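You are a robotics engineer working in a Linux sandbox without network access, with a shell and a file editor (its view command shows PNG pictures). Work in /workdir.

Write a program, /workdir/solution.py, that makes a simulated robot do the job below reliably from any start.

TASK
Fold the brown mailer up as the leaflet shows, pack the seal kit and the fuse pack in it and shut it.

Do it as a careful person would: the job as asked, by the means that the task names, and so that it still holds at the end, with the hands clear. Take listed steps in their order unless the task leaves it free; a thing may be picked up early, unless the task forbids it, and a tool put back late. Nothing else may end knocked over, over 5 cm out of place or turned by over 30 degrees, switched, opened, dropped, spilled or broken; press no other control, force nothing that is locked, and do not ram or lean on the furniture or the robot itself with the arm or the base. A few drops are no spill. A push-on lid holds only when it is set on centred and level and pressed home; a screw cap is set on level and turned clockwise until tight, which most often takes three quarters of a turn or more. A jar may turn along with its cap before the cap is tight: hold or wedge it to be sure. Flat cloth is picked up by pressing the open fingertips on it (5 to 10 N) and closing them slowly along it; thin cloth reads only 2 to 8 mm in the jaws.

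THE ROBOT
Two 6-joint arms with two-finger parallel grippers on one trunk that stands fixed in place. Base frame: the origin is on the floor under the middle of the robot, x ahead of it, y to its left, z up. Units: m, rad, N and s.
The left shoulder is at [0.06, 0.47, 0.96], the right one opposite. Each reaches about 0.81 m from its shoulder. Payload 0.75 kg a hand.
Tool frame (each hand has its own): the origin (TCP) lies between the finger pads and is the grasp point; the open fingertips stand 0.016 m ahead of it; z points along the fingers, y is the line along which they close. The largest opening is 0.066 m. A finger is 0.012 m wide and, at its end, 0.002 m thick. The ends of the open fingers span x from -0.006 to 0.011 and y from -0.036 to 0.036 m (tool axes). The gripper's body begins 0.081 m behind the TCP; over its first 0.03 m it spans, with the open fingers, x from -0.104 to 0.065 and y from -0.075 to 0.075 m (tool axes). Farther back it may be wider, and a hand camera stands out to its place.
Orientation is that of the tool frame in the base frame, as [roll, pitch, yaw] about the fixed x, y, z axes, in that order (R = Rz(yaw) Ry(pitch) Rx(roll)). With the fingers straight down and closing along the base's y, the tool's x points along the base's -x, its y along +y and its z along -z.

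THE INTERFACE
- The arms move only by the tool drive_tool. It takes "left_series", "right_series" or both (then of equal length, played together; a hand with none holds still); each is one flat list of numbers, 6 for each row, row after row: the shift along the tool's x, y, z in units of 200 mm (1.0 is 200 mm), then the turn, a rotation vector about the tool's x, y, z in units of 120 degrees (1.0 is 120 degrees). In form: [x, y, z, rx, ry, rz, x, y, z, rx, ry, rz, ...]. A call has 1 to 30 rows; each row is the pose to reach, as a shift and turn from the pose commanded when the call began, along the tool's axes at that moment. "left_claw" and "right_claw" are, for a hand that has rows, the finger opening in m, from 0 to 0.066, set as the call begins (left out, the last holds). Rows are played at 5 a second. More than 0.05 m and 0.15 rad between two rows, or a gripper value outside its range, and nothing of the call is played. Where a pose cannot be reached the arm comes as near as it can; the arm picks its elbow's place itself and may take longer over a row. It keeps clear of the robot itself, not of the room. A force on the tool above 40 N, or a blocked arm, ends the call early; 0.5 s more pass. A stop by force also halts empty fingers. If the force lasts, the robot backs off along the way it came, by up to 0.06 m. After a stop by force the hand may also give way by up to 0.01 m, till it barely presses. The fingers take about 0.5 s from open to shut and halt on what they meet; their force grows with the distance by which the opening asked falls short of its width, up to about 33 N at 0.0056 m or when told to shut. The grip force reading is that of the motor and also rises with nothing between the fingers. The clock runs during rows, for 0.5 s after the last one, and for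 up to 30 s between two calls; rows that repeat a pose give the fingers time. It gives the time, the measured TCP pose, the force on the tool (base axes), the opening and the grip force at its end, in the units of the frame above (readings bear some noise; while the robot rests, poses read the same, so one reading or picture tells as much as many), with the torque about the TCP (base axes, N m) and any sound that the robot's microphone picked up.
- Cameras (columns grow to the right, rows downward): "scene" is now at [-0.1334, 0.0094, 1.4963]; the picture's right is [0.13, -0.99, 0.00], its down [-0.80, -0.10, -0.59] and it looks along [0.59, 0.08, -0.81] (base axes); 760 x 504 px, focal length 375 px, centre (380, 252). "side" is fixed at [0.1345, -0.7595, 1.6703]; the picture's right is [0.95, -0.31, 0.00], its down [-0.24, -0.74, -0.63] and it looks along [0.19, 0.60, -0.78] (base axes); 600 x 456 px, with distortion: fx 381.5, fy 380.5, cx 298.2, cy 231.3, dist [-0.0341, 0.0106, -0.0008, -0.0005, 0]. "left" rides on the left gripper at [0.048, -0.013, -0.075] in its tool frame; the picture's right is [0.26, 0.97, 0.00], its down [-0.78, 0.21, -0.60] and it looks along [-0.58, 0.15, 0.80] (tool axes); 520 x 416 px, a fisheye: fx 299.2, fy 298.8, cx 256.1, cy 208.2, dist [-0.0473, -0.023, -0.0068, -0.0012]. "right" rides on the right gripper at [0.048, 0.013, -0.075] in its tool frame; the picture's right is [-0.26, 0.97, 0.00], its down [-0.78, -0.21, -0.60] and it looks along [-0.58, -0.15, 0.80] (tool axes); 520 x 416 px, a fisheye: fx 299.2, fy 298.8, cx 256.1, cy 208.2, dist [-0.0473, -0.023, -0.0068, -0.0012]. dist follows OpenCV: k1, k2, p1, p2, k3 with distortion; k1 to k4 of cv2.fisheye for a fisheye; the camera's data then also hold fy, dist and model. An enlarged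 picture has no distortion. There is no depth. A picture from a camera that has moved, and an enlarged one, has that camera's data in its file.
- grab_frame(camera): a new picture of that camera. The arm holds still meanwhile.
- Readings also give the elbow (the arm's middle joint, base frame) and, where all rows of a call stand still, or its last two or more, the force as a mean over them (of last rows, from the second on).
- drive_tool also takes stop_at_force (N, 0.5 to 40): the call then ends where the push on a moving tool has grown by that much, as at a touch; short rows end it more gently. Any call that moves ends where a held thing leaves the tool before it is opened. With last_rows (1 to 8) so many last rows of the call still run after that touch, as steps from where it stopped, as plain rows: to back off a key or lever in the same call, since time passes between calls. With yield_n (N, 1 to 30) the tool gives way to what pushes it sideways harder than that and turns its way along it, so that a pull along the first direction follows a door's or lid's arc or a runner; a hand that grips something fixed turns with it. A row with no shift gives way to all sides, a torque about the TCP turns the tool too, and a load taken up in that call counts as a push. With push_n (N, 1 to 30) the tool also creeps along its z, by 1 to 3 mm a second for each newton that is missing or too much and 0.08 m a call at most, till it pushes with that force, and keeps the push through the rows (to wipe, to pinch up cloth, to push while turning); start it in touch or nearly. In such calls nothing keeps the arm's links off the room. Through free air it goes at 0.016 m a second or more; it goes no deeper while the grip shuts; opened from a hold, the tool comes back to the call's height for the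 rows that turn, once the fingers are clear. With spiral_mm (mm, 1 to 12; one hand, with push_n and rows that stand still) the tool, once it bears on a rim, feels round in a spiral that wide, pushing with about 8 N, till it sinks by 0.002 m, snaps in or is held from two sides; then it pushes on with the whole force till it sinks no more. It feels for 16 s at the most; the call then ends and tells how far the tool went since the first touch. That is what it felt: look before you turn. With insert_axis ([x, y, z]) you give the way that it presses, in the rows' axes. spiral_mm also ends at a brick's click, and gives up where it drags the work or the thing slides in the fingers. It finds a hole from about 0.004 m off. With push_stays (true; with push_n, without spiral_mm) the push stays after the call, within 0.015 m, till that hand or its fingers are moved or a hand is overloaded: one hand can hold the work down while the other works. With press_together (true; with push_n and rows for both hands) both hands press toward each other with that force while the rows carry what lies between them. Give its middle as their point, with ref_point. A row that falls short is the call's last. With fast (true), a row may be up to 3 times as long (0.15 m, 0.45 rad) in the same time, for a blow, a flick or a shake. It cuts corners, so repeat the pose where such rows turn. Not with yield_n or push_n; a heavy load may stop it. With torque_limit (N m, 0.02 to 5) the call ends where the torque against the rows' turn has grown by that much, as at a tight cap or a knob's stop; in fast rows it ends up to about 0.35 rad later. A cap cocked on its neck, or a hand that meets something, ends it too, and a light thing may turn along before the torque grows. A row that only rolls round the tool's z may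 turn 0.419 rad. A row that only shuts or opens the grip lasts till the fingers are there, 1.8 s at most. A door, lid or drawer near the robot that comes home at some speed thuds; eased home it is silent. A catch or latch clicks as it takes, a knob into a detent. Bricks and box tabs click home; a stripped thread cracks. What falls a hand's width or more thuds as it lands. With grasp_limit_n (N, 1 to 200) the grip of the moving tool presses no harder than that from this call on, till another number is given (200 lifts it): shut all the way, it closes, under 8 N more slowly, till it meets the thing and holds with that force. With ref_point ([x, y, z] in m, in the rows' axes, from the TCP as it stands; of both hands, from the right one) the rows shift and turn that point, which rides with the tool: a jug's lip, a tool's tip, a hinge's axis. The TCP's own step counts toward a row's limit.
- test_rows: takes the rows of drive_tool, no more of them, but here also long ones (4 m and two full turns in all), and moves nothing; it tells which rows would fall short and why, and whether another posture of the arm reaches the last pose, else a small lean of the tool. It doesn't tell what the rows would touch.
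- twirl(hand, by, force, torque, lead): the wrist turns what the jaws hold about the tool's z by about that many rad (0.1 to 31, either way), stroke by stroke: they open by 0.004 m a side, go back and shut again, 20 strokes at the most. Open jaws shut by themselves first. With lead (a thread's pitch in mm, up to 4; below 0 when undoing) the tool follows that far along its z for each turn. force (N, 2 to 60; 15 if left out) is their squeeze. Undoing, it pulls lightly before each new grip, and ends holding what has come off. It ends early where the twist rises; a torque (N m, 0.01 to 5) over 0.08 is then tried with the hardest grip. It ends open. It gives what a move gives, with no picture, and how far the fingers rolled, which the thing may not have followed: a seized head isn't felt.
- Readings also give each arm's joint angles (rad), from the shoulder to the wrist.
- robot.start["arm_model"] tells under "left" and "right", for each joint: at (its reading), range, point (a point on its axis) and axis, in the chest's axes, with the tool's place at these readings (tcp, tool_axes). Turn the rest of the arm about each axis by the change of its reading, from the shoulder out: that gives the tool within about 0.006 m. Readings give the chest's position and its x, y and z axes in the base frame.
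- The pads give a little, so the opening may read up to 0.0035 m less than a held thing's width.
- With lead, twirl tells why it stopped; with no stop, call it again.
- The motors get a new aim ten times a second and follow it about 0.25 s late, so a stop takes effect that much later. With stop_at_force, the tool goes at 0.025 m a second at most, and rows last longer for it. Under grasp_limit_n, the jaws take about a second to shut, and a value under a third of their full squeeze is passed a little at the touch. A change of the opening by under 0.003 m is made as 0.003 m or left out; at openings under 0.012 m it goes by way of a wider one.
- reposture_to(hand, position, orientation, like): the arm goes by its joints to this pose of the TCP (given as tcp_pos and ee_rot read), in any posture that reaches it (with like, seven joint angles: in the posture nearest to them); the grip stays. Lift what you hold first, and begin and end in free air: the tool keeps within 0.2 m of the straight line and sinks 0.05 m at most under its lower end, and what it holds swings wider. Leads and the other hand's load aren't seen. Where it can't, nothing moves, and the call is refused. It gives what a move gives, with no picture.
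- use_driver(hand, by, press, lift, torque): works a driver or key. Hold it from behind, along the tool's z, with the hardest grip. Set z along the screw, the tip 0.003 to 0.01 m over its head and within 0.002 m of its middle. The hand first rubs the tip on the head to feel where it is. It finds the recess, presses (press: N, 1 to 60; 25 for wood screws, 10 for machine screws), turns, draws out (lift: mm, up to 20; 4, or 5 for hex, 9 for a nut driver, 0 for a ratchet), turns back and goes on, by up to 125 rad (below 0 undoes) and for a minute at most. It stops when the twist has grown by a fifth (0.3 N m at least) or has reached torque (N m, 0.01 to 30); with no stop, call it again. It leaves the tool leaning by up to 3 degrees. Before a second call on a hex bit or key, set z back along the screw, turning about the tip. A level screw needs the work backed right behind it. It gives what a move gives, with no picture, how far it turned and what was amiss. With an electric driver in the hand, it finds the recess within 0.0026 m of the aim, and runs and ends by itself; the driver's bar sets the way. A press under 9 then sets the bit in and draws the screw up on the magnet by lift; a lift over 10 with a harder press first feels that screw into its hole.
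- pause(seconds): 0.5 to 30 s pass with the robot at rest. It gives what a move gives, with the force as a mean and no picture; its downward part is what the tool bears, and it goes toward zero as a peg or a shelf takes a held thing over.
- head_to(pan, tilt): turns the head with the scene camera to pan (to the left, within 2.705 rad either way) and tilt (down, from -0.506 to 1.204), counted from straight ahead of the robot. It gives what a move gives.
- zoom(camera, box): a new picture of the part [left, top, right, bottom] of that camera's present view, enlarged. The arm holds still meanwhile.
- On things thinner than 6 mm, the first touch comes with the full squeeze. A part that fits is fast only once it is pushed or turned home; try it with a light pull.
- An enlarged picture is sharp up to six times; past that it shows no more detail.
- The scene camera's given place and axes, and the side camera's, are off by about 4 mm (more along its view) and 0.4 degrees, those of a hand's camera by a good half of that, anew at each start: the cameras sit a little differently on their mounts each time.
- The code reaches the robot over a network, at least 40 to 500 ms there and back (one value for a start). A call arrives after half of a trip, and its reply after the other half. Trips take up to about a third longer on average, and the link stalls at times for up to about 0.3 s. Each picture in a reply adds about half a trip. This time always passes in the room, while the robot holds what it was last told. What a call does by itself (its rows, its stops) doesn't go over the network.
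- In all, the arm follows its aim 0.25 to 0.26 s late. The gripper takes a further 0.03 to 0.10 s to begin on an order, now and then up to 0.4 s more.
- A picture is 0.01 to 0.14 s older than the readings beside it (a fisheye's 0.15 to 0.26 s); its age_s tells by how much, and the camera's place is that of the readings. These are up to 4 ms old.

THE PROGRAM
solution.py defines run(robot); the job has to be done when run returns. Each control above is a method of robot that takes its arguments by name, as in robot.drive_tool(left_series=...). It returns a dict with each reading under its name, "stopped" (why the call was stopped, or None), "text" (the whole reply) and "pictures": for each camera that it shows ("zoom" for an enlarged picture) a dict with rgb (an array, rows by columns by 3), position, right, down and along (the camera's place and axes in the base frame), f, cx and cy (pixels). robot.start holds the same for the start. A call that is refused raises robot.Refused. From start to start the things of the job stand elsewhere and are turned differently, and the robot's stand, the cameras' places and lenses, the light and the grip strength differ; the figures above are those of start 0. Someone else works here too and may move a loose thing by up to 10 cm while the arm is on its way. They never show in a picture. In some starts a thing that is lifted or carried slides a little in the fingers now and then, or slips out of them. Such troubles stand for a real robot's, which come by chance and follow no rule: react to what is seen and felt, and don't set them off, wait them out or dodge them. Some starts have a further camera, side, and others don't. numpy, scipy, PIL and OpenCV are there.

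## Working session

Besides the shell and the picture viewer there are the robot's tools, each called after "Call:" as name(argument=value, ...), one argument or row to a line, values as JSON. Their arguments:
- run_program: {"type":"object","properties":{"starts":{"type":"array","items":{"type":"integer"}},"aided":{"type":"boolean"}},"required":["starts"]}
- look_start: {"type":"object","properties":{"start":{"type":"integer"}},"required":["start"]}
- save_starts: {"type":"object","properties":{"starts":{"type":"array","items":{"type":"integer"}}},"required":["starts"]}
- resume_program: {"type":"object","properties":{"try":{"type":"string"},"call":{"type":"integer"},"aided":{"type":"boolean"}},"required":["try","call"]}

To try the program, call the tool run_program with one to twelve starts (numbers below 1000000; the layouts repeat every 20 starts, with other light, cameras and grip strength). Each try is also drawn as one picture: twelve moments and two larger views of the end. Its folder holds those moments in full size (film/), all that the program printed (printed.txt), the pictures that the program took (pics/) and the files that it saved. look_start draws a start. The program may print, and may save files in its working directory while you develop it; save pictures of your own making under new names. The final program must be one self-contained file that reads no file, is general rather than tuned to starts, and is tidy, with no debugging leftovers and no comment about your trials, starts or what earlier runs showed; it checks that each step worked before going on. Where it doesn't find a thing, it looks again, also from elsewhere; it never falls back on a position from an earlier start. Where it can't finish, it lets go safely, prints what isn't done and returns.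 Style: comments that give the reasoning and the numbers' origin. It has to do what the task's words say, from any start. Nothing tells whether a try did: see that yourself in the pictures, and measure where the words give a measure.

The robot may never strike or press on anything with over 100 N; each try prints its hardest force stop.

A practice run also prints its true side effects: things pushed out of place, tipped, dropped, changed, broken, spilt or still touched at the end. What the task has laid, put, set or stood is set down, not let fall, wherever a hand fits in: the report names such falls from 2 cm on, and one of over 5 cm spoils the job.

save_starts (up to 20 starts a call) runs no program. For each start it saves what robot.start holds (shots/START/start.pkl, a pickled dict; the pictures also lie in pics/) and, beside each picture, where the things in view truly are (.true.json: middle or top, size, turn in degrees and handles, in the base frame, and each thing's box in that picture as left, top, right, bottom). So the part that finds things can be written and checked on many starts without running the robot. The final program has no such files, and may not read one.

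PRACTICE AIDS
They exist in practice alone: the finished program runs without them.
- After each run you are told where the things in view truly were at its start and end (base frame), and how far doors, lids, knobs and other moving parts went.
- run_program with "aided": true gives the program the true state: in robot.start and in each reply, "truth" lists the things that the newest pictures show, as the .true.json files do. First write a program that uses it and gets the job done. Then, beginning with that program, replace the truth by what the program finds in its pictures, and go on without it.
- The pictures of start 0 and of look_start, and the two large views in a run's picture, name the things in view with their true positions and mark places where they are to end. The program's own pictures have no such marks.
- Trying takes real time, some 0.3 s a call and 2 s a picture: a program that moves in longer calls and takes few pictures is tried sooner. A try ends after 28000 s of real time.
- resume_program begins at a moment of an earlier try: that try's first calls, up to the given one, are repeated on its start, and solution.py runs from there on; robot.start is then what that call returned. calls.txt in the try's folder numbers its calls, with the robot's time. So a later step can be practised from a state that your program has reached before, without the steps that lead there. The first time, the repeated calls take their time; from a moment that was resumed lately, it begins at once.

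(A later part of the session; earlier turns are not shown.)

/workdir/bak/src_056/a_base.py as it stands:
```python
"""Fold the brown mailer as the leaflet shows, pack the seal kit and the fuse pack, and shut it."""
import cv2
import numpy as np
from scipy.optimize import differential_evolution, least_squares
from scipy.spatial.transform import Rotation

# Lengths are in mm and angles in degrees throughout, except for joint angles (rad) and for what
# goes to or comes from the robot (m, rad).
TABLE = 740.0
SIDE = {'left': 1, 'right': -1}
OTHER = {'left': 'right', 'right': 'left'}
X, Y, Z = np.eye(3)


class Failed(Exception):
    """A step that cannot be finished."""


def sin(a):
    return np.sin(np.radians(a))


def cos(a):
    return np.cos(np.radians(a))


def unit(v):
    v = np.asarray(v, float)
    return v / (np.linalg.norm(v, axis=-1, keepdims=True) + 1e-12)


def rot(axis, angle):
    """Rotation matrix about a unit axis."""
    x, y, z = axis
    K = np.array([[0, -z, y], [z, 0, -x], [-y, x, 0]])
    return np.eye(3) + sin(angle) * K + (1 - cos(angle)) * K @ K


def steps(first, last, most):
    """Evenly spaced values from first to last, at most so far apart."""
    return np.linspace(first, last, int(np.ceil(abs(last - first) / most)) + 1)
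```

```bash
cd /workdir && ls && wc -l src/*.py && cat src/a_base.py src/b_arm.py
```

```text
att.py
bak
dev.py
dry.py
e1.py
e2.py
ed.py
err.py
fit0.py
ident.py
kin.py
last.sh
lg.sh
lib0.py
lib1.py
loc.py
mont.py
over.py
pics
real.py
runs
setst.py
shots
sim.py
solution.py
src
start0
tmp
   45 src/a_base.py
  217 src/b_arm.py
   57 src/c_mailer.py
  122 src/d_view.py
  154 src/e_sight.py
  461 src/f_job.py
 1056 total
"""Fold the brown mailer as the leaflet shows, pack the seal kit and the fuse pack, and shut it."""
import re

import cv2
import numpy as np
from scipy.optimize import differential_evolution, least_squares
from scipy.spatial.transform import Rotation

# Lengths are in mm and angles in degrees throughout, except for joint angles (rad) and for what
# goes to or comes from the robot (m, rad).
TABLE = 740.0
SIDE = {'left': 1, 'right': -1}
OTHER = {'left': 'right', 'right': 'left'}
X, Y, Z = np.eye(3)


class Failed(Exception):
    """A step that cannot be finished."""


def sin(a):
    return np.sin(np.radians(a))


def cos(a):
    return np.cos(np.radians(a))


def unit(v):
    v = np.asarray(v, float)
    return v / (np.linalg.norm(v, axis=-1, keepdims=True) + 1e-12)


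def rot(axis, angle):
    """Rotation matrix about a unit axis."""
    x, y, z = axis
    K = np.array([[0, -z, y], [z, 0, -x], [-y, x, 0]])
    return np.eye(3) + sin(angle) * K + (1 - cos(angle)) * K @ K


def steps(first, last, most):
    """Evenly spaced values from first to last, at most so far apart."""
    return np.linspace(first, last, int(np.ceil(abs(last - first) / most)) + 1)


# ---------------------------------------------------------------------------------------------
# The arms
# ---------------------------------------------------------------------------------------------
# Link lengths as in robot.start["arm_model"]. Poses are those of the point between the
# fingertips, which stands TIP ahead of the TCP, since all folding is done with the very tips.
UPPER_X, UPPER_Z, FOREARM, HAND, TIP = 59.55, 300.0, 300.0, 216.0, 16.0
Q_MIN = np.array([-3.05, -1.81, 0.27, -3.05, -1.83, -3.05])
Q_MAX = np.array([3.05, 1.21, 3.05, 3.05, 2.18, 3.05])
SHORTFALL = np.array([0, 0, 0, 0, 0, 0.3])  # a little less roll leaves the fingertips in place
OPEN = 66.0
ROWS_PER_S = 5
DOWN = np.diag([-1.0, 1.0, -1.0])
# The joints, identified from command minus reading: the lag from dry friction (rad), the sag
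# (rad for each mm of the hand's lever about the joint) and the stiffness (N mm/rad).
FRICTION = np.array([2.7, 14.0, 6.0, 2.5, 3.0, 2.5]) * 1e-3
SAG = np.array([0, 41, 27, 65, 35, 0]) * 1e-6
STIFFNESS = np.array([65, 250, 250, 40, 55, 20]) * 1e3


def shoulder(hand):
    return np.array([60.0, 470.0 * SIDE[hand], 960.0])


def chain(hand, q):
    """Fingertip position, tool axes, and each joint's axis and a point on it."""
    a = np.degrees(q)
    waist = rot(Z, a[0])
    elbow = shoulder(hand) + waist @ rot(Y, a[1]) @ [UPPER_X, 0, UPPER_Z]
    fore = waist @ rot(Y, a[1] + a[2]) @ rot(Z, a[3])
    wrist = elbow + FOREARM * fore[:, 2]
    R = fore @ rot(Y, a[4]) @ rot(Z, a[5])
    axes = np.array([Z, waist[:, 1], waist[:, 1], fore[:, 2], fore[:, 1], R[:, 2]])
    points = np.array([shoulder(hand), shoulder(hand), elbow, wrist, wrist, wrist])
    return wrist + HAND * R[:, 2], R, axes, points


def solve(hand, p, R, near=None):
    """Joint angles for a pose, elbow up; with near, the wrist posture closest to those angles."""
    d = p - HAND * R[:, 2] - shoulder(hand)
    upper, bent, reach = np.hypot(UPPER_X, UPPER_Z), np.arctan2(UPPER_X, UPPER_Z), np.linalg.norm(d)
    rise = np.arccos(np.clip((upper**2 + reach**2 - FOREARM**2) / (2 * upper * reach), -1, 1))
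    bend = np.arccos(np.clip((reach**2 - upper**2 - FOREARM**2) / (2 * upper * FOREARM), -1, 1))
    arm = [np.arctan2(d[1], d[0]), np.arctan2(np.hypot(d[0], d[1]), d[2]) - rise - bent, bend + bent]
    M = (rot(Z, np.degrees(arm[0])) @ rot(Y, np.degrees(arm[1] + arm[2]))).T @ R
    both = [np.array(arm + [np.arctan2(s * M[1, 2], s * M[0, 2]), s * np.arccos(np.clip(M[2, 2], -1, 1)),
                            np.arctan2(s * M[2, 1], -s * M[2, 0])]) for s in (1, -1)]
    if near is None:
        return both[0]
    return near + min(((q - near + np.pi) % (2 * np.pi) - np.pi for q in both), key=lambda d: abs(d).sum())


def step_between(hand, first, last):
    """The TCP's shift and turn from one set of joint angles to another, in the first one's tool axes."""
    (p0, R0), (p, R) = chain(hand, first)[:2], chain(hand, last)[:2]
    return (p - p0 - TIP * (R[:, 2] - R0[:, 2])) @ R0, Rotation.from_matrix(R0.T @ R).as_rotvec(degrees=True)


class Arm:
    """One arm's state. Its joints truly stand a constant offset from their readings, and its
    base a constant shift from where it is said to be."""

    def __init__(self, hand, reply):
        self.hand = hand
        self.offset, self.shift = np.zeros(6), np.zeros(3)
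        self.sense = np.zeros(6)
        self.read(reply)
        self.adopt(self.reading)

    def read(self, reply):
        s = -SIDE[self.hand]
        rough = np.array(reply[self.hand + '_joint angles'])[[0, 1, 3, 4, 5, 6]] * [s, 1, 1, s, 1, s]
        R = Rotation.from_euler('xyz', reply[self.hand + '_ee_rot']).as_matrix()
        self.reading = solve(self.hand, 1000 * np.array(reply[self.hand + '_tcp_pos']) + TIP * R[:, 2], R, rough)
        self.width = 1000 * reply[self.hand + '_gripper_width']

    def adopt(self, command):
        """Take over a command that the robot has set by itself."""
        self.command, self.goal, self.force = command, self.reading, np.zeros(3)

    def forward(self, q):
        p, R = chain(self.hand, q + self.offset)[:2]
        return p + self.shift, R

    def inverse(self, p, R, near=None):
        return solve(self.hand, p - self.shift, R, near) - self.offset

    def pose(self):
        return self.forward(self.reading)

    def aim(self):
        return self.forward(self.goal)

    def holding(self, q, force=np.zeros(3)):
        """The command that holds the soft joints at q and has the fingertips push with a force."""
        tip, R, axes, points = chain(self.hand, q)
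        lever = np.cross(axes, points[3] + 100 * R[:, 2] - points)[:, 2]
        return q + SAG * lever + np.cross(axes, tip - points) @ force / STIFFNESS

    def lead(self, q, force):
        """That command, and so much more as to overcome the friction on the way there."""
        self.sense = np.clip(self.sense + (q - self.goal) / 0.001, -1, 1)
        self.goal, self.force = q, force
        return self.holding(q, force) + FRICTION * self.sense


class Arms:
    """Moves the fingertips through true poses, making up for offsets, friction and sag."""

    def __init__(self, robot):
        self.robot = robot
        self.arm = {hand: Arm(hand, robot.start) for hand in SIDE}
        self.clicks = 0

    def __getitem__(self, hand):
        return self.arm[hand]

    def note(self, reply):
        for arm in self.arm.values():
            arm.read(reply)
        self.clicks += str(reply.get('heard')).count('click')
        return reply

    def wait(self, seconds):
        self.note(self.robot.pause(seconds=seconds))

    def reposture(self, hand, p, R):
        """Go to a pose by the robot's own path; this also makes its command known exactly."""
        q, s = solve(hand, p, R), -SIDE[hand]
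        self.note(self.robot.reposture_to(
            hand=hand, position=((p - TIP * R[:, 2]) / 1000).tolist(),
            orientation=Rotation.from_matrix(R).as_euler('xyz').tolist(),
            like=np.insert(q * [s, 1, 1, s, 1, s], 2, 0).tolist()))
        self.arm[hand].adopt(q)

    def plan(self, paths, speed, swing):
        """Rows of (joint angles, force) for each hand, through its waypoints (p, R[, force])."""
        rows = {hand: [(self.arm[hand].goal, self.arm[hand].force)] for hand in paths}
        count = max(map(len, paths.values()))
        for i in range(count):
            legs, n = {}, 1
            for hand, path in paths.items():
                p, R, force = (*path[min(i, len(path) - 1)], np.zeros(3))[:3]
                q0, force0 = rows[hand][-1]
                p0, R0 = self.arm[hand].forward(q0)
                turn, dq = Rotation.from_matrix(R0.T @ R).as_rotvec(), self.arm[hand].inverse(p, R) - q0
                legs[hand] = p0, p - p0, R0, turn, q0, dq, force0, force - force0
                n = max(n, np.linalg.norm(p - p0) * ROWS_PER_S / speed, np.linalg.norm(force - force0) / 6,
                        abs(dq).max() / 0.25 if i in swing else np.linalg.norm(turn) / 0.12)
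            n = int(np.ceil(n - 1e-3))
            times = [(k + 1) / n for k in range(n)]
            if i == count - 1 and speed > 45:
                times[-1:] = [1 - 0.25 / n, 1]  # ease in, or the soft joints overshoot
            for hand, (p0, dp, R0, turn, q0, dq, force0, dforce) in legs.items():
                for t in times:
                    R = R0 @ Rotation.from_rotvec(turn * t).as_matrix()
                    q = q0 + dq * t if i in swing else self.arm[hand].inverse(p0 + dp * t, R, rows[hand][-1][0])
                    within = np.clip(q, Q_MIN, Q_MAX)
                    if (abs(q - within) > SHORTFALL).any():
                        raise Failed('a pose is out of the %s arm\'s reach' % hand + str((i, q.round(2))))
                    rows[hand].append((within, force0 + dforce * t))
        return {hand: r[1:] for hand, r in rows.items()}

    def move(self, paths, speed=120, swing=(), claws=None, dwell=0, laden=False, **options):
        """Follow the waypoints in straight lines; the legs listed in swing go by the joints."""
        rows = self.plan(paths, speed, swing)
        idle = {hand: arm.command for hand, arm in self.arm.items()}
        wanted = [dict(idle, **{hand: self.arm[hand].lead(*step) for hand, step in zip(rows, row)})
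                  for row in zip(*(r + r[-1:] * dwell for r in rows.values()))]
        options.update({hand + '_claw': width / 1000 for hand, width in (claws or {}).items()}, fast=bool(swing))
        hands = list(rows)
        while wanted:
            wanted = self.shorten(wanted, bool(swing))
            reply = self.play(wanted[:30], hands, options)
            if any('out of reach' in key for key in reply):
                raise Failed('an arm fell short of its pose')
            done = 30
            if reply['stopped']:
                # Any stop makes both arms hold where they are. Card that slides out from
                # between open jaws counts as a lost hold, which is no reason to give up.
                harmless = 'left the tool' in reply['stopped'] and not laden
                for arm in self.arm.values():
                    arm.command = arm.holding(arm.reading)
                    if not harmless:
                        arm.adopt(arm.command)
                if not harmless:
                    raise Failed(reply['stopped'])
                row = re.search(r'row (\d+)', reply['stopped'])
                done, hands = max(1, int(row[1]) - 1) if row else 29, list(SIDE)
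                wanted.append(wanted[-1])
            wanted = wanted[done:]

    def shorten(self, wanted, fast):
        """Split up commands: a row may go 50 mm and 8.6 degrees, a fast one farther."""
        commands = [{hand: arm.command for hand, arm in self.arm.items()}]
        for new in wanted:
            last = commands[-1]
            size = np.max([np.linalg.norm(step_between(hand, last[hand], new[hand]), axis=1) for hand in SIDE], axis=0)
            parts = steps(0, 1, 1 / max(1, *size / ((80, 18) if fast else (48, 8))))[1:]
            commands += [{hand: last[hand] + t * (new[hand] - last[hand]) for hand in SIDE} for t in parts]
        return commands[1:]

    def play(self, commands, hands, options):
        series = {}
        for hand in hands:
            rows = [step_between(hand, self.arm[hand].command, command[hand]) for command in commands]
            series[hand + '_series'] = (np.array(rows) / [[200], [120]]).ravel().tolist()
            self.arm[hand].command = commands[-1][hand]
        return self.note(self.robot.drive_tool(**series, **options))

    def stay(self, hand):
        return (*self.arm[hand].aim(), self.arm[hand].force)

    def grip(self, hands, width, **options):
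        """Set the opening with the hands at rest; in motion, the robot may take it for a lost hold."""
        self.move({hand: [self.stay(hand)] for hand in hands}, claws={hand: width for hand in hands}, **options)
```

```bash
cd /workdir && cat src/f_job.py
```

```text
# ---------------------------------------------------------------------------------------------
# The job
# ---------------------------------------------------------------------------------------------
# Hand poses are written for the left hand in the mailer's frame and mirrored for the right.
# In DOWN the jaws close along v and the gripper's bulky side faces the lid. That side faces the
# robot in TURNED, outward in ACROSS and inward in ALONG.
TURNED, ACROSS, ALONG, ASKEW = (rot(Z, angle) @ DOWN for angle in (180, 90, -90, -150))
WAY = {'back': 1, 'front': -1}
FACING = {'back': TURNED, 'front': DOWN}
HOLD = 17
GAP = 32
# The blank is longer than the room between the leaflet and the place where both arms reach all
# round it, so its back wall is raised at a nearer place first.
FIRST_PLACE = {'x': 298.0, 'y': 0.0, 'yaw': 0.0}
WORK_PLACE = {'x': 410.0, 'y': 0.0, 'yaw': 0.0}
# Where a hand has room to turn, and where it is out of the picture.
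BESIDE, AWAY = np.array([380, 320, TABLE + 165]), np.array([330, 520, TABLE + 220])


def outward(angle, A):
    """The attitude A with the hand's body leaning out to its own side."""
    return rot(X, -angle) @ A


def nearward(angle, A):
    """The attitude A with the hand's body leaning toward the robot."""
    return rot(Y, -angle) @ A


def mirrored(hand, p, A):
    mirror = np.diag([1, SIDE[hand], 1])
    return mirror @ p, mirror @ A @ mirror


def bearing(hand, p):
    return np.degrees(np.arctan2(*(p - shoulder(hand))[1::-1]))


def beside(hand, waypoint):
    """The pose beside the mailer with the wrist about as at a waypoint."""
    p = BESIDE * [1, SIDE[hand], 1]
    return p, rot(Z, bearing(hand, p) - bearing(hand, waypoint[0])) @ waypoint[1]


def within_reach(hand, p, R):
    """R, leant toward the shoulder as far as is needed to reach p with the elbow well bent."""
    across = unit(np.cross(p - shoulder(hand), Z))
    for lean in range(0, 60, 2):
        leant = rot(across, lean) @ R
        if np.linalg.norm(p - HAND * leant[:, 2] - shoulder(hand)) < 575:
            break
    return leant


def on_lid(lean, along, v, inward=0):
    """A point that rides with the lid, which leans so far from upright toward shut."""
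    return nearward(lean, np.array([-inward, v, along])) + [WALL + 1, 0, HEIGHT + THICK / 2]


class Job:
    def __init__(self, robot):
        self.robot = robot
        self.arms = Arms(robot)
        self.sight = Sight(robot, self.arms)
        self.state = {}

    # ----- Getting about

    def at(self, hand, point, A, shift=0, force=(0, 0, 0), state=None):
        """A waypoint; the middle between the fingertips is shifted from the point along the jaws."""
        state, mirror = state or self.state, np.diag([1, SIDE[hand], 1])
        F = rot(Z, state['yaw']) @ mirror
        return F @ (point + A[:, 1] * shift) + [state['x'], state['y'], TABLE], F @ A @ mirror, F @ force

    def tip(self, hand, shift=0):
        """Where the point of such a waypoint has got to."""
        p, R = self.arms[hand].pose()
        p = p - R[:, 1] * shift * SIDE[hand] - [self.state['x'], self.state['y'], TABLE]
        return p @ rot(Z, self.state['yaw']) * [1, SIDE[hand], 1]

    def go(self, hand, *path, claw=None, **options):
        """Move one hand. If the other one holds the mailer down, it braces against the push."""
        paths, holder = {hand: path}, self.arms[OTHER[hand]]
        if holder.force[2] <= -HOLD:
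            paths[holder.hand] = [(*holder.aim(), (*way, 0 * Z)[2] * [-0.7, -0.7, 0] - HOLD * Z) for way in path]
        self.arms.move(paths, claws=None if claw is None else {hand: claw}, **options)

    def both(self, path, hands=SIDE, claw=None, **options):
        """Move the hands together; path gives a hand's waypoints."""
        self.arms.move({hand: path(hand) for hand in hands}, claws=None if claw is None else dict.fromkeys(hands, claw), **options)

    def enter(self, path, hands=SIDE, claw=OPEN):
        self.both(lambda hand: [beside(hand, path(hand)[0]), *path(hand)], hands, claw, swing=[0, 1], speed=200)

    def withdraw(self, hand, back=0, up=0):
        """Waypoints that draw back along the fingers, then go up."""
        p, R = self.arms[hand].aim()
        p = p - back * R[:, 2]
        return [(p + min(up, 3) * Z, R), (p + up * Z, R)]

    def leave(self, hands=SIDE, back=0, up=0):
        def path(hand):
            out = self.withdraw(hand, back, up)
            return [*out, beside(hand, out[-1])]

        self.both(path, hands, swing=[2], speed=200)

    def stand_back(self, hands=SIDE):
        self.both(lambda hand: [mirrored(hand, AWAY, DOWN)], hands, swing=[0], speed=280)

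    def pinch(self, hands, what):
        self.arms.grip(hands, 0)
        if not all(0.8 < self.arms[hand].width < 5 for hand in hands):
            raise Failed('the jaws missed the ' + what)

    def hold_down(self, hand, u, v, A):
        """Press the floor on the table with the shut fingertips."""
        p, R, _ = self.at(hand, (u, v, THICK + 2), A)
        R = within_reach(hand, p, R)
        self.enter(lambda _: [(p + 90 * Z, R), (p + 6 * Z, R)], [hand], 0)
        self.go(hand, (p + Z, R), (p, R, -HOLD * Z), speed=12)

    # ----- Getting ready

    def calibrate(self):
        """Show each hand's camera the flat blank, with the wrist in all the ways the job needs."""
        tour = (((290, 90, 100), DOWN), ((380, 150, 90), ALONG), ((470, 110, 110), ASKEW),
                ((470, 200, 100), outward(40, rot(Z, -120) @ DOWN)), ((320, 190, 80), outward(48, rot(Z, 20) @ DOWN)),
                ((340, 170, 150), nearward(50, outward(95, ACROSS))), ((380, 30, 140), outward(50, ACROSS)))
        for hand in SIDE:
            self.arms.reposture(hand, *mirrored(hand, AWAY, DOWN))
        view, pose = self.sight.blank()
        sightings, aside = [Sighting(view)], np.clip(on_table(85 * X, pose)[1] / 2, -60, 60)
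        for hand in SIDE:
            for point, A in tour:
                p, R = mirrored(hand, point, A)
                p = p + [0, aside, TABLE]
                self.go(hand, (p, within_reach(hand, p, R)), swing=[0], claw=OPEN, speed=220)
                sightings.append(self.sight.from_hand(hand))
            self.stand_back([hand])
        if abs(self.sight.blank()[1] - pose).max() > 1:
            raise Failed('the blank was moved')
        pose, errors = adjust(sightings, pose)
        self.sight.twist = errors[None][0]
        for hand in SIDE:
            self.arms[hand].offset, self.arms[hand].shift = errors[hand][1:]
        self.state = dict(zip(FIRST_PLACE, pose), **dict.fromkeys(list(PANELS)[1:], 0.0))

    def carry(self, name, pose, target, level=0):
        """Take a carton across its width and set it down at (x, y, yaw), on a level above the table."""
        hand = 'left' if pose[1] > 0 else 'right'
        p, q = on_table(8 * Z, pose), on_table((8 + level) * Z, target)
        # Of the two ways to hold it, take the one with the gripper's bulky side away from the
        # leaflet and the lid, if the wrist turns that far.
        turn = min((a for a in pose[2] % 180 + 180 * np.arange(-2, 2) if abs(a - bearing(hand, p)) < 160),
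                   key=lambda a: cos(a + 40 * SIDE[hand]))
        end = target[2] % 180 - 180 * (turn < 0)
        R = within_reach(hand, p, rot(Z, turn - end) @ within_reach(hand, q, rot(Z, end) @ DOWN))
        S = rot(Z, end - turn) @ R
        self.go(hand, (p + 150 * Z, R), (p + 60 * Z, R), swing=[0], claw=OPEN, speed=200)
        self.tell('hover ' + name)
        self.go(hand, (p + 20 * Z, R), (p, R), speed=60)
        self.arms.grip([hand], 0, grasp_limit_n=10)
        self.tell('gripped')
        if abs(self.arms[hand].width + 1 - CARTONS[name][1]) > 5:
            raise Failed('the jaws missed the ' + name)
        high = (HEIGHT + 28 if level else 16) * Z
        self.go(hand, (p + 8 * Z, R), (p + high, R), (q + high - level * Z + bool(level) * 220 * SIDE[hand] * Y, S),
                (q + high - level * Z, S), (q + 8 * Z, S), speed=100)
        self.go(hand, (q, S, -2 * Z), speed=12)
        self.tell('set')
        self.arms.grip([hand], self.arms[hand].width + 9, grasp_limit_n=200)
        self.leave([hand], up=90 - level)
        self.stand_back([hand])

    def clear_away(self, name):
        pose = self.find(name)
        side = np.sign(pose[1])
        limit = max(325, side * self.state['y'] + 255)
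        if (side * carton_body(CARTONS[name], pose)[:, 1]).min() < limit:
            self.carry(name, pose, (420, side * (limit + 70), 90))

    def slide_blank(self):
        """Clamp the flat blank between two fingertips at the ends of its back ears, and slide it."""
        def clamp(hand, t, gap, height, squeeze=0, load=0):
            state = {key: self.state[key] + t * (FIRST_PLACE[key] - self.state[key]) for key in FIRST_PLACE}
            p, _, force = self.at(hand, (78, 150 + gap, height), DOWN, force=(0, -squeeze, -load), state=state)
            R = rot(Z, state['yaw'] / 2) @ mirrored(hand, p, outward(8, DOWN))[1]
            R = within_reach(hand, p - SIDE[hand] * R[:, 1] * OPEN / 2, R)
            return p - SIDE[hand] * R[:, 1] * OPEN / 2, R, force

        self.enter(lambda h: [clamp(h, 0, 10, 80), clamp(h, 0, 10, 7)])
        self.both(lambda h: [clamp(h, 0, 8, 0, 0, 1), clamp(h, 0, 0, 0, 3, 1), clamp(h, 0, 0, 0, 7, 1)], speed=12)
        self.both(lambda h: [clamp(h, t, -0.5, 7, 7) for t in steps(0, 1, 0.34)], speed=44)
        self.both(lambda h: [clamp(h, 1, 0, 5, 3), clamp(h, 1, 10, 5), clamp(h, 1, 12, 50)], speed=60)
        self.leave()
        self.look('slid')

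    # ----- The back and front walls

    def pry(self, hand, A, finger, u, hinge, radius, angle, dwell=0):
        """Lift a flat flap by friction: push on its edge toward its crease and rise along its arc."""
        edge, shift = np.array([u, hinge + radius, 0.0]), -finger * OPEN / 2

        def to(point, inward=0, down=0):
            return self.at(hand, point, A, shift, (0, -inward, -down))

        self.enter(lambda _: [to(edge + [0, 7, 70]), to(edge + [0, 7, 5])], [hand])
        self.go(hand, to(edge + [0, 6, -1], 0, 5), speed=12)
        edge[2] = self.tip(hand, shift)[2]
        self.tell('  z %.1f' % edge[2])
        self.go(hand, to(edge + 6 * Y, 0, 1), to(edge, 1, 1), to(edge, 4, 1), to(edge, 8, 1), to(edge, 8, 4), speed=10)
        self.tell('  met %s' % (self.tip(hand, shift) - edge).round(1))
        edge = self.tip(hand, shift)
        arc = [to(edge + radius * np.array([0, cos(a) - 1, sin(a)]), 8 * cos(a)) for a in steps(0, angle, 230 / radius)]
        self.go(hand, *[to(edge + z * Z, 8) for z in (0, 0.3, 0.6, 1, 2)], *arc[1:], speed=21, dwell=dwell)
        self.go(hand, to(edge + [0, 15, radius * sin(angle)]), speed=45)
        self.tell('pried')

    def on_ear(self, hand, wall, angle, width=THICK, push=0, out=25, state=None):
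        """Jaws round an ear, one fingertip behind the card, with its wall at an angle."""
        way = WAY[wall]
        tilt = np.interp(angle, [14, 30, 105, 148, 175], [42, 30, -14, -28, -44])
        rise = np.interp(angle, [14, 50, 75, 105, 148, 175], [8, 36, 38, 36, 28, 22])
        fold = rot(Y, -way * angle)
        A = fold @ rot(Z, -way * rise) @ outward(90 - tilt, FACING[wall])
        point = fold @ [way * 45, END + out * cos(tilt), out * sin(tilt) - THICK / 2]
        return self.at(hand, point + [way * WALL, 0, THICK / 2], A, way * width / 2, fold[:, 2] * push, state)

    def lift_wall(self, wall, hand='left'):
        way = WAY[wall]

        def ramp(u, v, w):
            return self.at(hand, (way * u, v, w), outward(48, FACING[wall]), way * 20)

        self.hold_down(OTHER[hand], 3 * way, -38, outward(10, DOWN if wall == 'back' else TURNED))
        self.pry(hand, outward(10, FACING[wall]), -way, way * 80, END, 55, 35)
        self.go(hand, ramp(94, 175, 30), ramp(94, 160, 4), claw=40, swing=[0])
        self.go(hand, ramp(94, 140, 4), ramp(98, 124, 12), self.on_ear(hand, wall, 0, 40), speed=35)
        self.go(hand, self.on_ear(hand, wall, 0, 14), claw=14)
        self.go(hand, self.on_ear(hand, wall, 0))
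        self.pinch([hand], 'ear')
        self.go(hand, *[self.on_ear(hand, wall, a, push=spring(wall, a) / 32) for a in steps(14, 98, 12)], speed=60, dwell=10)
        self.tell('lifted')
        self.go(hand, self.on_ear(hand, wall, 84, push=1), speed=60)
        self.leave([OTHER[hand]], up=90)
        self.look('up')

    def raise_wall(self, wall):
        hands = list(SIDE)
        if self.state[wall] < 30:
            self.lift_wall(wall, hands.pop(0))
        now = self.state[wall]

        def turn(*stages, speed=60):
            self.both(lambda h: [(*self.on_ear(h, wall, angle, state=WORK_PLACE)[:2], -down * Z) for angle, down in stages], speed=speed)

        self.enter(lambda h: [self.on_ear(h, wall, now, out=out) for out in (90, 25)], hands, 50)
        self.pinch(hands, 'ear')
        self.tell('both')
        turn((84, 0))
        self.tell('carried')
        turn((96, 1), (108, 2), (120, 3), (130, 4))
        turn((145, 7), (160, 11), speed=30)
        self.tell('pushed')
        self.arms.wait(12)
        self.tell('over')
        turn((140, 3), (126, 2), (112, 1), (98, 0), (84, 0))
        self.arms.grip(SIDE, 24)
        self.both(lambda h: [self.on_ear(h, wall, 84, out=85, state=WORK_PLACE)])
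        self.leave()
        self.look(wall)

    # ----- The side walls

    def fold_ears(self, hand, last, dwell):
        """Push each ear round from outside with the shut fingertips."""
        A = outward(54, rot(Z, 20) @ DOWN)
        self.enter(lambda _: [self.at(hand, (0, 200, 60), A)], [hand], 0)
        for wall, way in WAY.items():
            ear, tilt = '%s %s ear' % (hand, wall), rot(Y, way * (90 - self.state[wall]))

            def behind(angle, r=30, push=0):
                along, normal = tilt @ [-way * sin(angle), cos(angle), 0], tilt @ [-way * cos(angle), -sin(angle), 0]
                point = [way * WALL, END, 0] + tilt @ Z * 28 + r * along - np.interp(angle, [0, 90], [8, 3]) * normal
                return self.at(hand, point, rot(Z, way * np.interp(angle, [110, 160], [0, 14])) @ A, force=normal * push)

            first = min(self.state[ear], 0) - 15
            self.go(hand, self.at(hand, (0, 200, 60), A), self.at(hand, (way * 90, 170, 32), A), speed=180)
            self.go(hand, behind(first, 66), behind(first, 38),
                    *[behind(a, 30, spring(ear, max(a, 0)) / 30) for a in steps(first, last, 15)[1:]], speed=50, dwell=dwell)
            self.tell('ear')
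            self.go(hand, behind(90, 30, 0.5), behind(70, 45), behind(50, 75), self.at(hand, (0, 200, 60), A))
        self.leave([hand])
        self.look('ears')

    def lift_side(self, hand):
        def to(v, z, lean):
            return self.at(hand, (0, v, z), nearward(max(0, 16 - lean / 2), outward(lean, DOWN)), -20)

        self.pry(hand, outward(10, DOWN), 1, 0, 164, 65, 48, dwell=5)
        self.go(hand, to(245, 25, 48), to(238, 4, 48), claw=40, swing=[0])
        self.go(hand, to(210, 4, 48), to(195, 20, 48), speed=40)
        self.go(hand, *[to(SIDE_WALL + r * cos(a), r * sin(a), lean) for a, r, lean in
                        ((25, 92, 45), (45, 88, 34), (65, 86, 25), (82, 85, 18), (97, 84, 12))], speed=80, dwell=10)
        self.go(hand, to(125, 84, 15), to(160, 110, 25), to(200, 120, 25), to(250, 90, 25))
        self.look('free')

    def over_side(self, hand, v, z, push=0, down=0, lean=66, gap=GAP):
        """Half-open jaws astride the side wall from outside, the upper fingertip at (v, z)."""
        return self.at(hand, (-1, v, z), outward(lean, nearward(5, DOWN)), gap / 2, (0, -push, -down))

    def sweep(self, hand):
        def to(v, z, push=0, down=0, lean=33):
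            return self.over_side(hand, v, z, push, down, lean, 40)

        self.go(hand, to(205, 50), claw=40)
        self.go(hand, to(150, 57), to(120, 78, 1), to(100, 86, 1.5), speed=70)
        self.go(hand, to(80, 88, 1.5), to(68, 80, 1.5, 1.5), to(69, 67, 1, 2.5, 40), speed=35)
        self.tell('held %s' % self.tip(hand, 20).round(1))

    def square(self, hand):
        self.go(hand, *self.withdraw(hand, up=30), self.at(hand, (0, 110, 90), outward(15, ASKEW)))
        for wall, v, lean in (('front', 80, 15), ('back', 117, 48)):
            way, ear, now = WAY[wall], self.state['%s %s ear' % (hand, wall)] * (v > END), self.state[wall]

            def to(angle, back=0, pull=0, down=0):
                tilt = rot(Y, way * (90 - angle)) @ rot(Z, way * ear)
                A = rot(Y, -way * (5 + (90 - angle) / 4)) @ tilt @ outward(lean, ALONG)
                point = [way * WALL, END, THICK / 2] + tilt @ [0, v - END, 44] - back * A[:, 2]
                return self.at(hand, point, A, force=(-way * pull, 0, -down))

            self.go(hand, to(now, 50), to(now), swing=[0], claw=30, speed=150)
            self.pinch([hand], wall + ' wall')
            self.go(hand, to(now, 0, 0, 12), to(85, 0, 1, 12), speed=25, dwell=2)
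            self.tell('pulled')
            if wall == 'front':
                self.go(hand, to(88, 0, 1))
                self.arms.grip([hand], 30)
                self.go(hand, to(88, 45))

    def roll_in(self, hand):
        helper = OTHER[hand]

        def both(*stages, **options):
            self.arms.move({hand: [self.over_side(hand, 86.5, z, push + 1.5, down) for _, _, push, z, down in stages],
                            helper: [inside(*stage[:3]) for stage in stages]}, **options)

        def inside(v, z, push=0):
            return self.at(helper, (-1, -v, z), nearward(2, outward(36, rot(Z, -168) @ DOWN)), force=(0, -push, 0))

        self.arms.clicks = 0
        self.arms.grip([hand], GAP)
        self.go(hand, self.over_side(hand, 86.5, 71, 3, 3), self.over_side(hand, 86.5, 64, 3, 8), speed=15)
        self.tell('down %s' % self.tip(hand, GAP / 2).round(1))
        if self.arms[helper].width > 0.8:
            self.go(helper, self.arms[helper].aim())
            self.arms.grip([helper], 30)
            self.go(helper, *self.withdraw(helper, 60, 40))
        else:
            self.go(helper, *self.withdraw(helper, up=60))
        self.go(helper, inside(10, 85), inside(50, 65), swing=[0], claw=0)
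        self.tell('near')
        both((62, 28, 1, 64, 5), (75, 14, 3, 65, 3), (89, 18, 6, 67, 2), speed=25)
        self.tell('closed %s %s' % (self.tip(hand, GAP / 2).round(1), self.tip(helper).round(1)))
        for down in (10, 15, 20, 24):
            both((89, 16 - down / 6, 3, 62 - down / 6, down), dwell=1, claws={hand: GAP + 6})
            self.tell('pressed %s' % self.tip(hand, GAP / 2).round(1))
            if self.arms.clicks >= 2:
                break
        both((80, 18, 0, 61, 3), (20, 100, 0, 61, 3))
        self.leave([helper], up=20)
        self.go(hand, self.over_side(hand, 87, 63))
        self.arms.grip([hand], 56)
        self.leave([hand], back=40)

    def fold_side(self, hand):
        holder = OTHER[hand]
        first = self.state[holder + ' outer'] < 80
        self.hold_down(holder, -5, 35, nearward(4, outward(14, ASKEW)))
        if self.state[hand + ' outer'] < 25:
            self.fold_ears(hand, *((128, 5) if first else (150, 20)))
            self.lift_side(hand)
        self.sweep(hand)
        if first:
            self.square(holder)
        self.roll_in(hand)
        self.look('locked')

    # ----- Packing and shutting

    def pack(self, name):
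        level = THICK + (name == 'fuse pack') * CARTONS['seal kit'][2]
        self.stand_back()
        middle = self.at('left', (2, 0, 0), DOWN)[0]
        self.carry(name, self.find(name), (*middle[:2], self.state['yaw'] + 90), level)
        self.look('packed')

    def on_wing(self, hand, lid, wing, slant, splay, out=0, push=0, shut=0):
        fold = nearward(lid, rot(Z, wing))
        A = fold @ outward(slant, nearward(-splay, ALONG))
        point = on_lid(lid, 83, WING) + fold @ (38 * Y) - out * A[:, 2]
        return self.at(hand, point, A, force=-push * fold[:, 0] - nearward(lid, shut * X))

    def fold_wings(self):
        lid = self.state['lid'] + self.state['back'] - 90
        self.enter(lambda h: [self.on_wing(h, lid, 0, 35, min(lid + 12, 0), out) for out in (50, 0)], claw=36)
        self.both(lambda h: [self.on_wing(h, max(lid, -18), 0, 25, -6)], speed=60)
        self.pinch(SIDE, 'wing')
        fold = [(-8, 0, 8, -4)] + [(5, a, 3, a / 6.5, 0, spring('left wing', a) / 38, 0.5) for a in steps(20, 96, 20)]
        lower = [(a, 96, 2, 15, 0, 2.4, 1) for a in steps(15, 55, 10)] + [(54, 89, 2, 5, 0, 0, 0.5)]
        self.both(lambda h: [self.on_wing(h, *way) for way in fold + lower], speed=50)
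        self.tell('in')

    def leave_wing(self, hand):
        self.arms.grip([hand], 26)
        p, R, _ = self.on_wing(hand, 54, 89, 2, 5, 40)
        self.go(hand, (p, R), speed=60)
        self.go(hand, (p + [0, 110 * SIDE[hand], 10], nearward(-20, R)), speed=90)

    def tuck_in(self, hand='left', most=116):
        holder = OTHER[hand]

        def to(lid, tuck, out=0, shut=0):
            A = nearward(lid + tuck, rot(Z, -tuck / 9) @ outward(100 + tuck / 8, ACROSS))
            point = on_lid(lid, LID, 70) + nearward(lid + min(tuck, 105), 25 * Z) - out * A[:, 2]
            return self.at(hand, point, A, force=-nearward(lid, shut * X))

        def behind(*point):
            return self.at(holder, point, outward(35, DOWN))

        self.leave_wing(hand)
        self.go(hand, self.at(hand, (-40, 200, 130), outward(40, DOWN)), swing=[0], claw=40, speed=150)
        self.look('out')
        lid = self.state['lid'] + self.state['back'] - 90
        self.go(hand, to(lid, 0, 90), to(lid, 0), swing=[0], speed=150)
        self.pinch([hand], 'tuck flap')
        self.leave_wing(holder)
        way = [behind(60, 200, 110), behind(95, 60, 90), behind(WALL + 28, 0, 44), behind(WALL + 16, 0, 44)]
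        self.go(holder, *way, swing=[0], claw=0, speed=150)
        self.tell('held')
        self.go(hand, *[to(52, a) for a in steps(15, most, 20)], speed=60)
        self.tell('over')
        self.go(hand, to(58, most, 0, 1), to(65, most, 0, 1.5), to(73, most - 4, 0, 2), speed=30)
        self.tell('entered')
        self.go(hand, to(73, 100, 0, 1), speed=30)
        self.arms.grip([hand], 12)
        self.go(hand, to(73, 100, 50), speed=60)
        self.leave([hand], back=20, up=60)
        self.go(holder, *way[-2::-1])
        self.leave([holder])
        self.look('let')

    def press_lid(self, hand='left'):
        def top(lid, up=0, push=0):
            return self.at(hand, on_lid(lid, 98, 10, -2 - up), outward(15, ACROSS), force=-push * Z)

        self.enter(lambda _: [top(62, 35)], [hand], 0)
        self.go(hand, top(70, 3), top(80, 0, 2), top(90, 0, 3), top(90, 0, 6), speed=30, dwell=10)
        self.leave([hand], up=60)
        self.look('shut')
```

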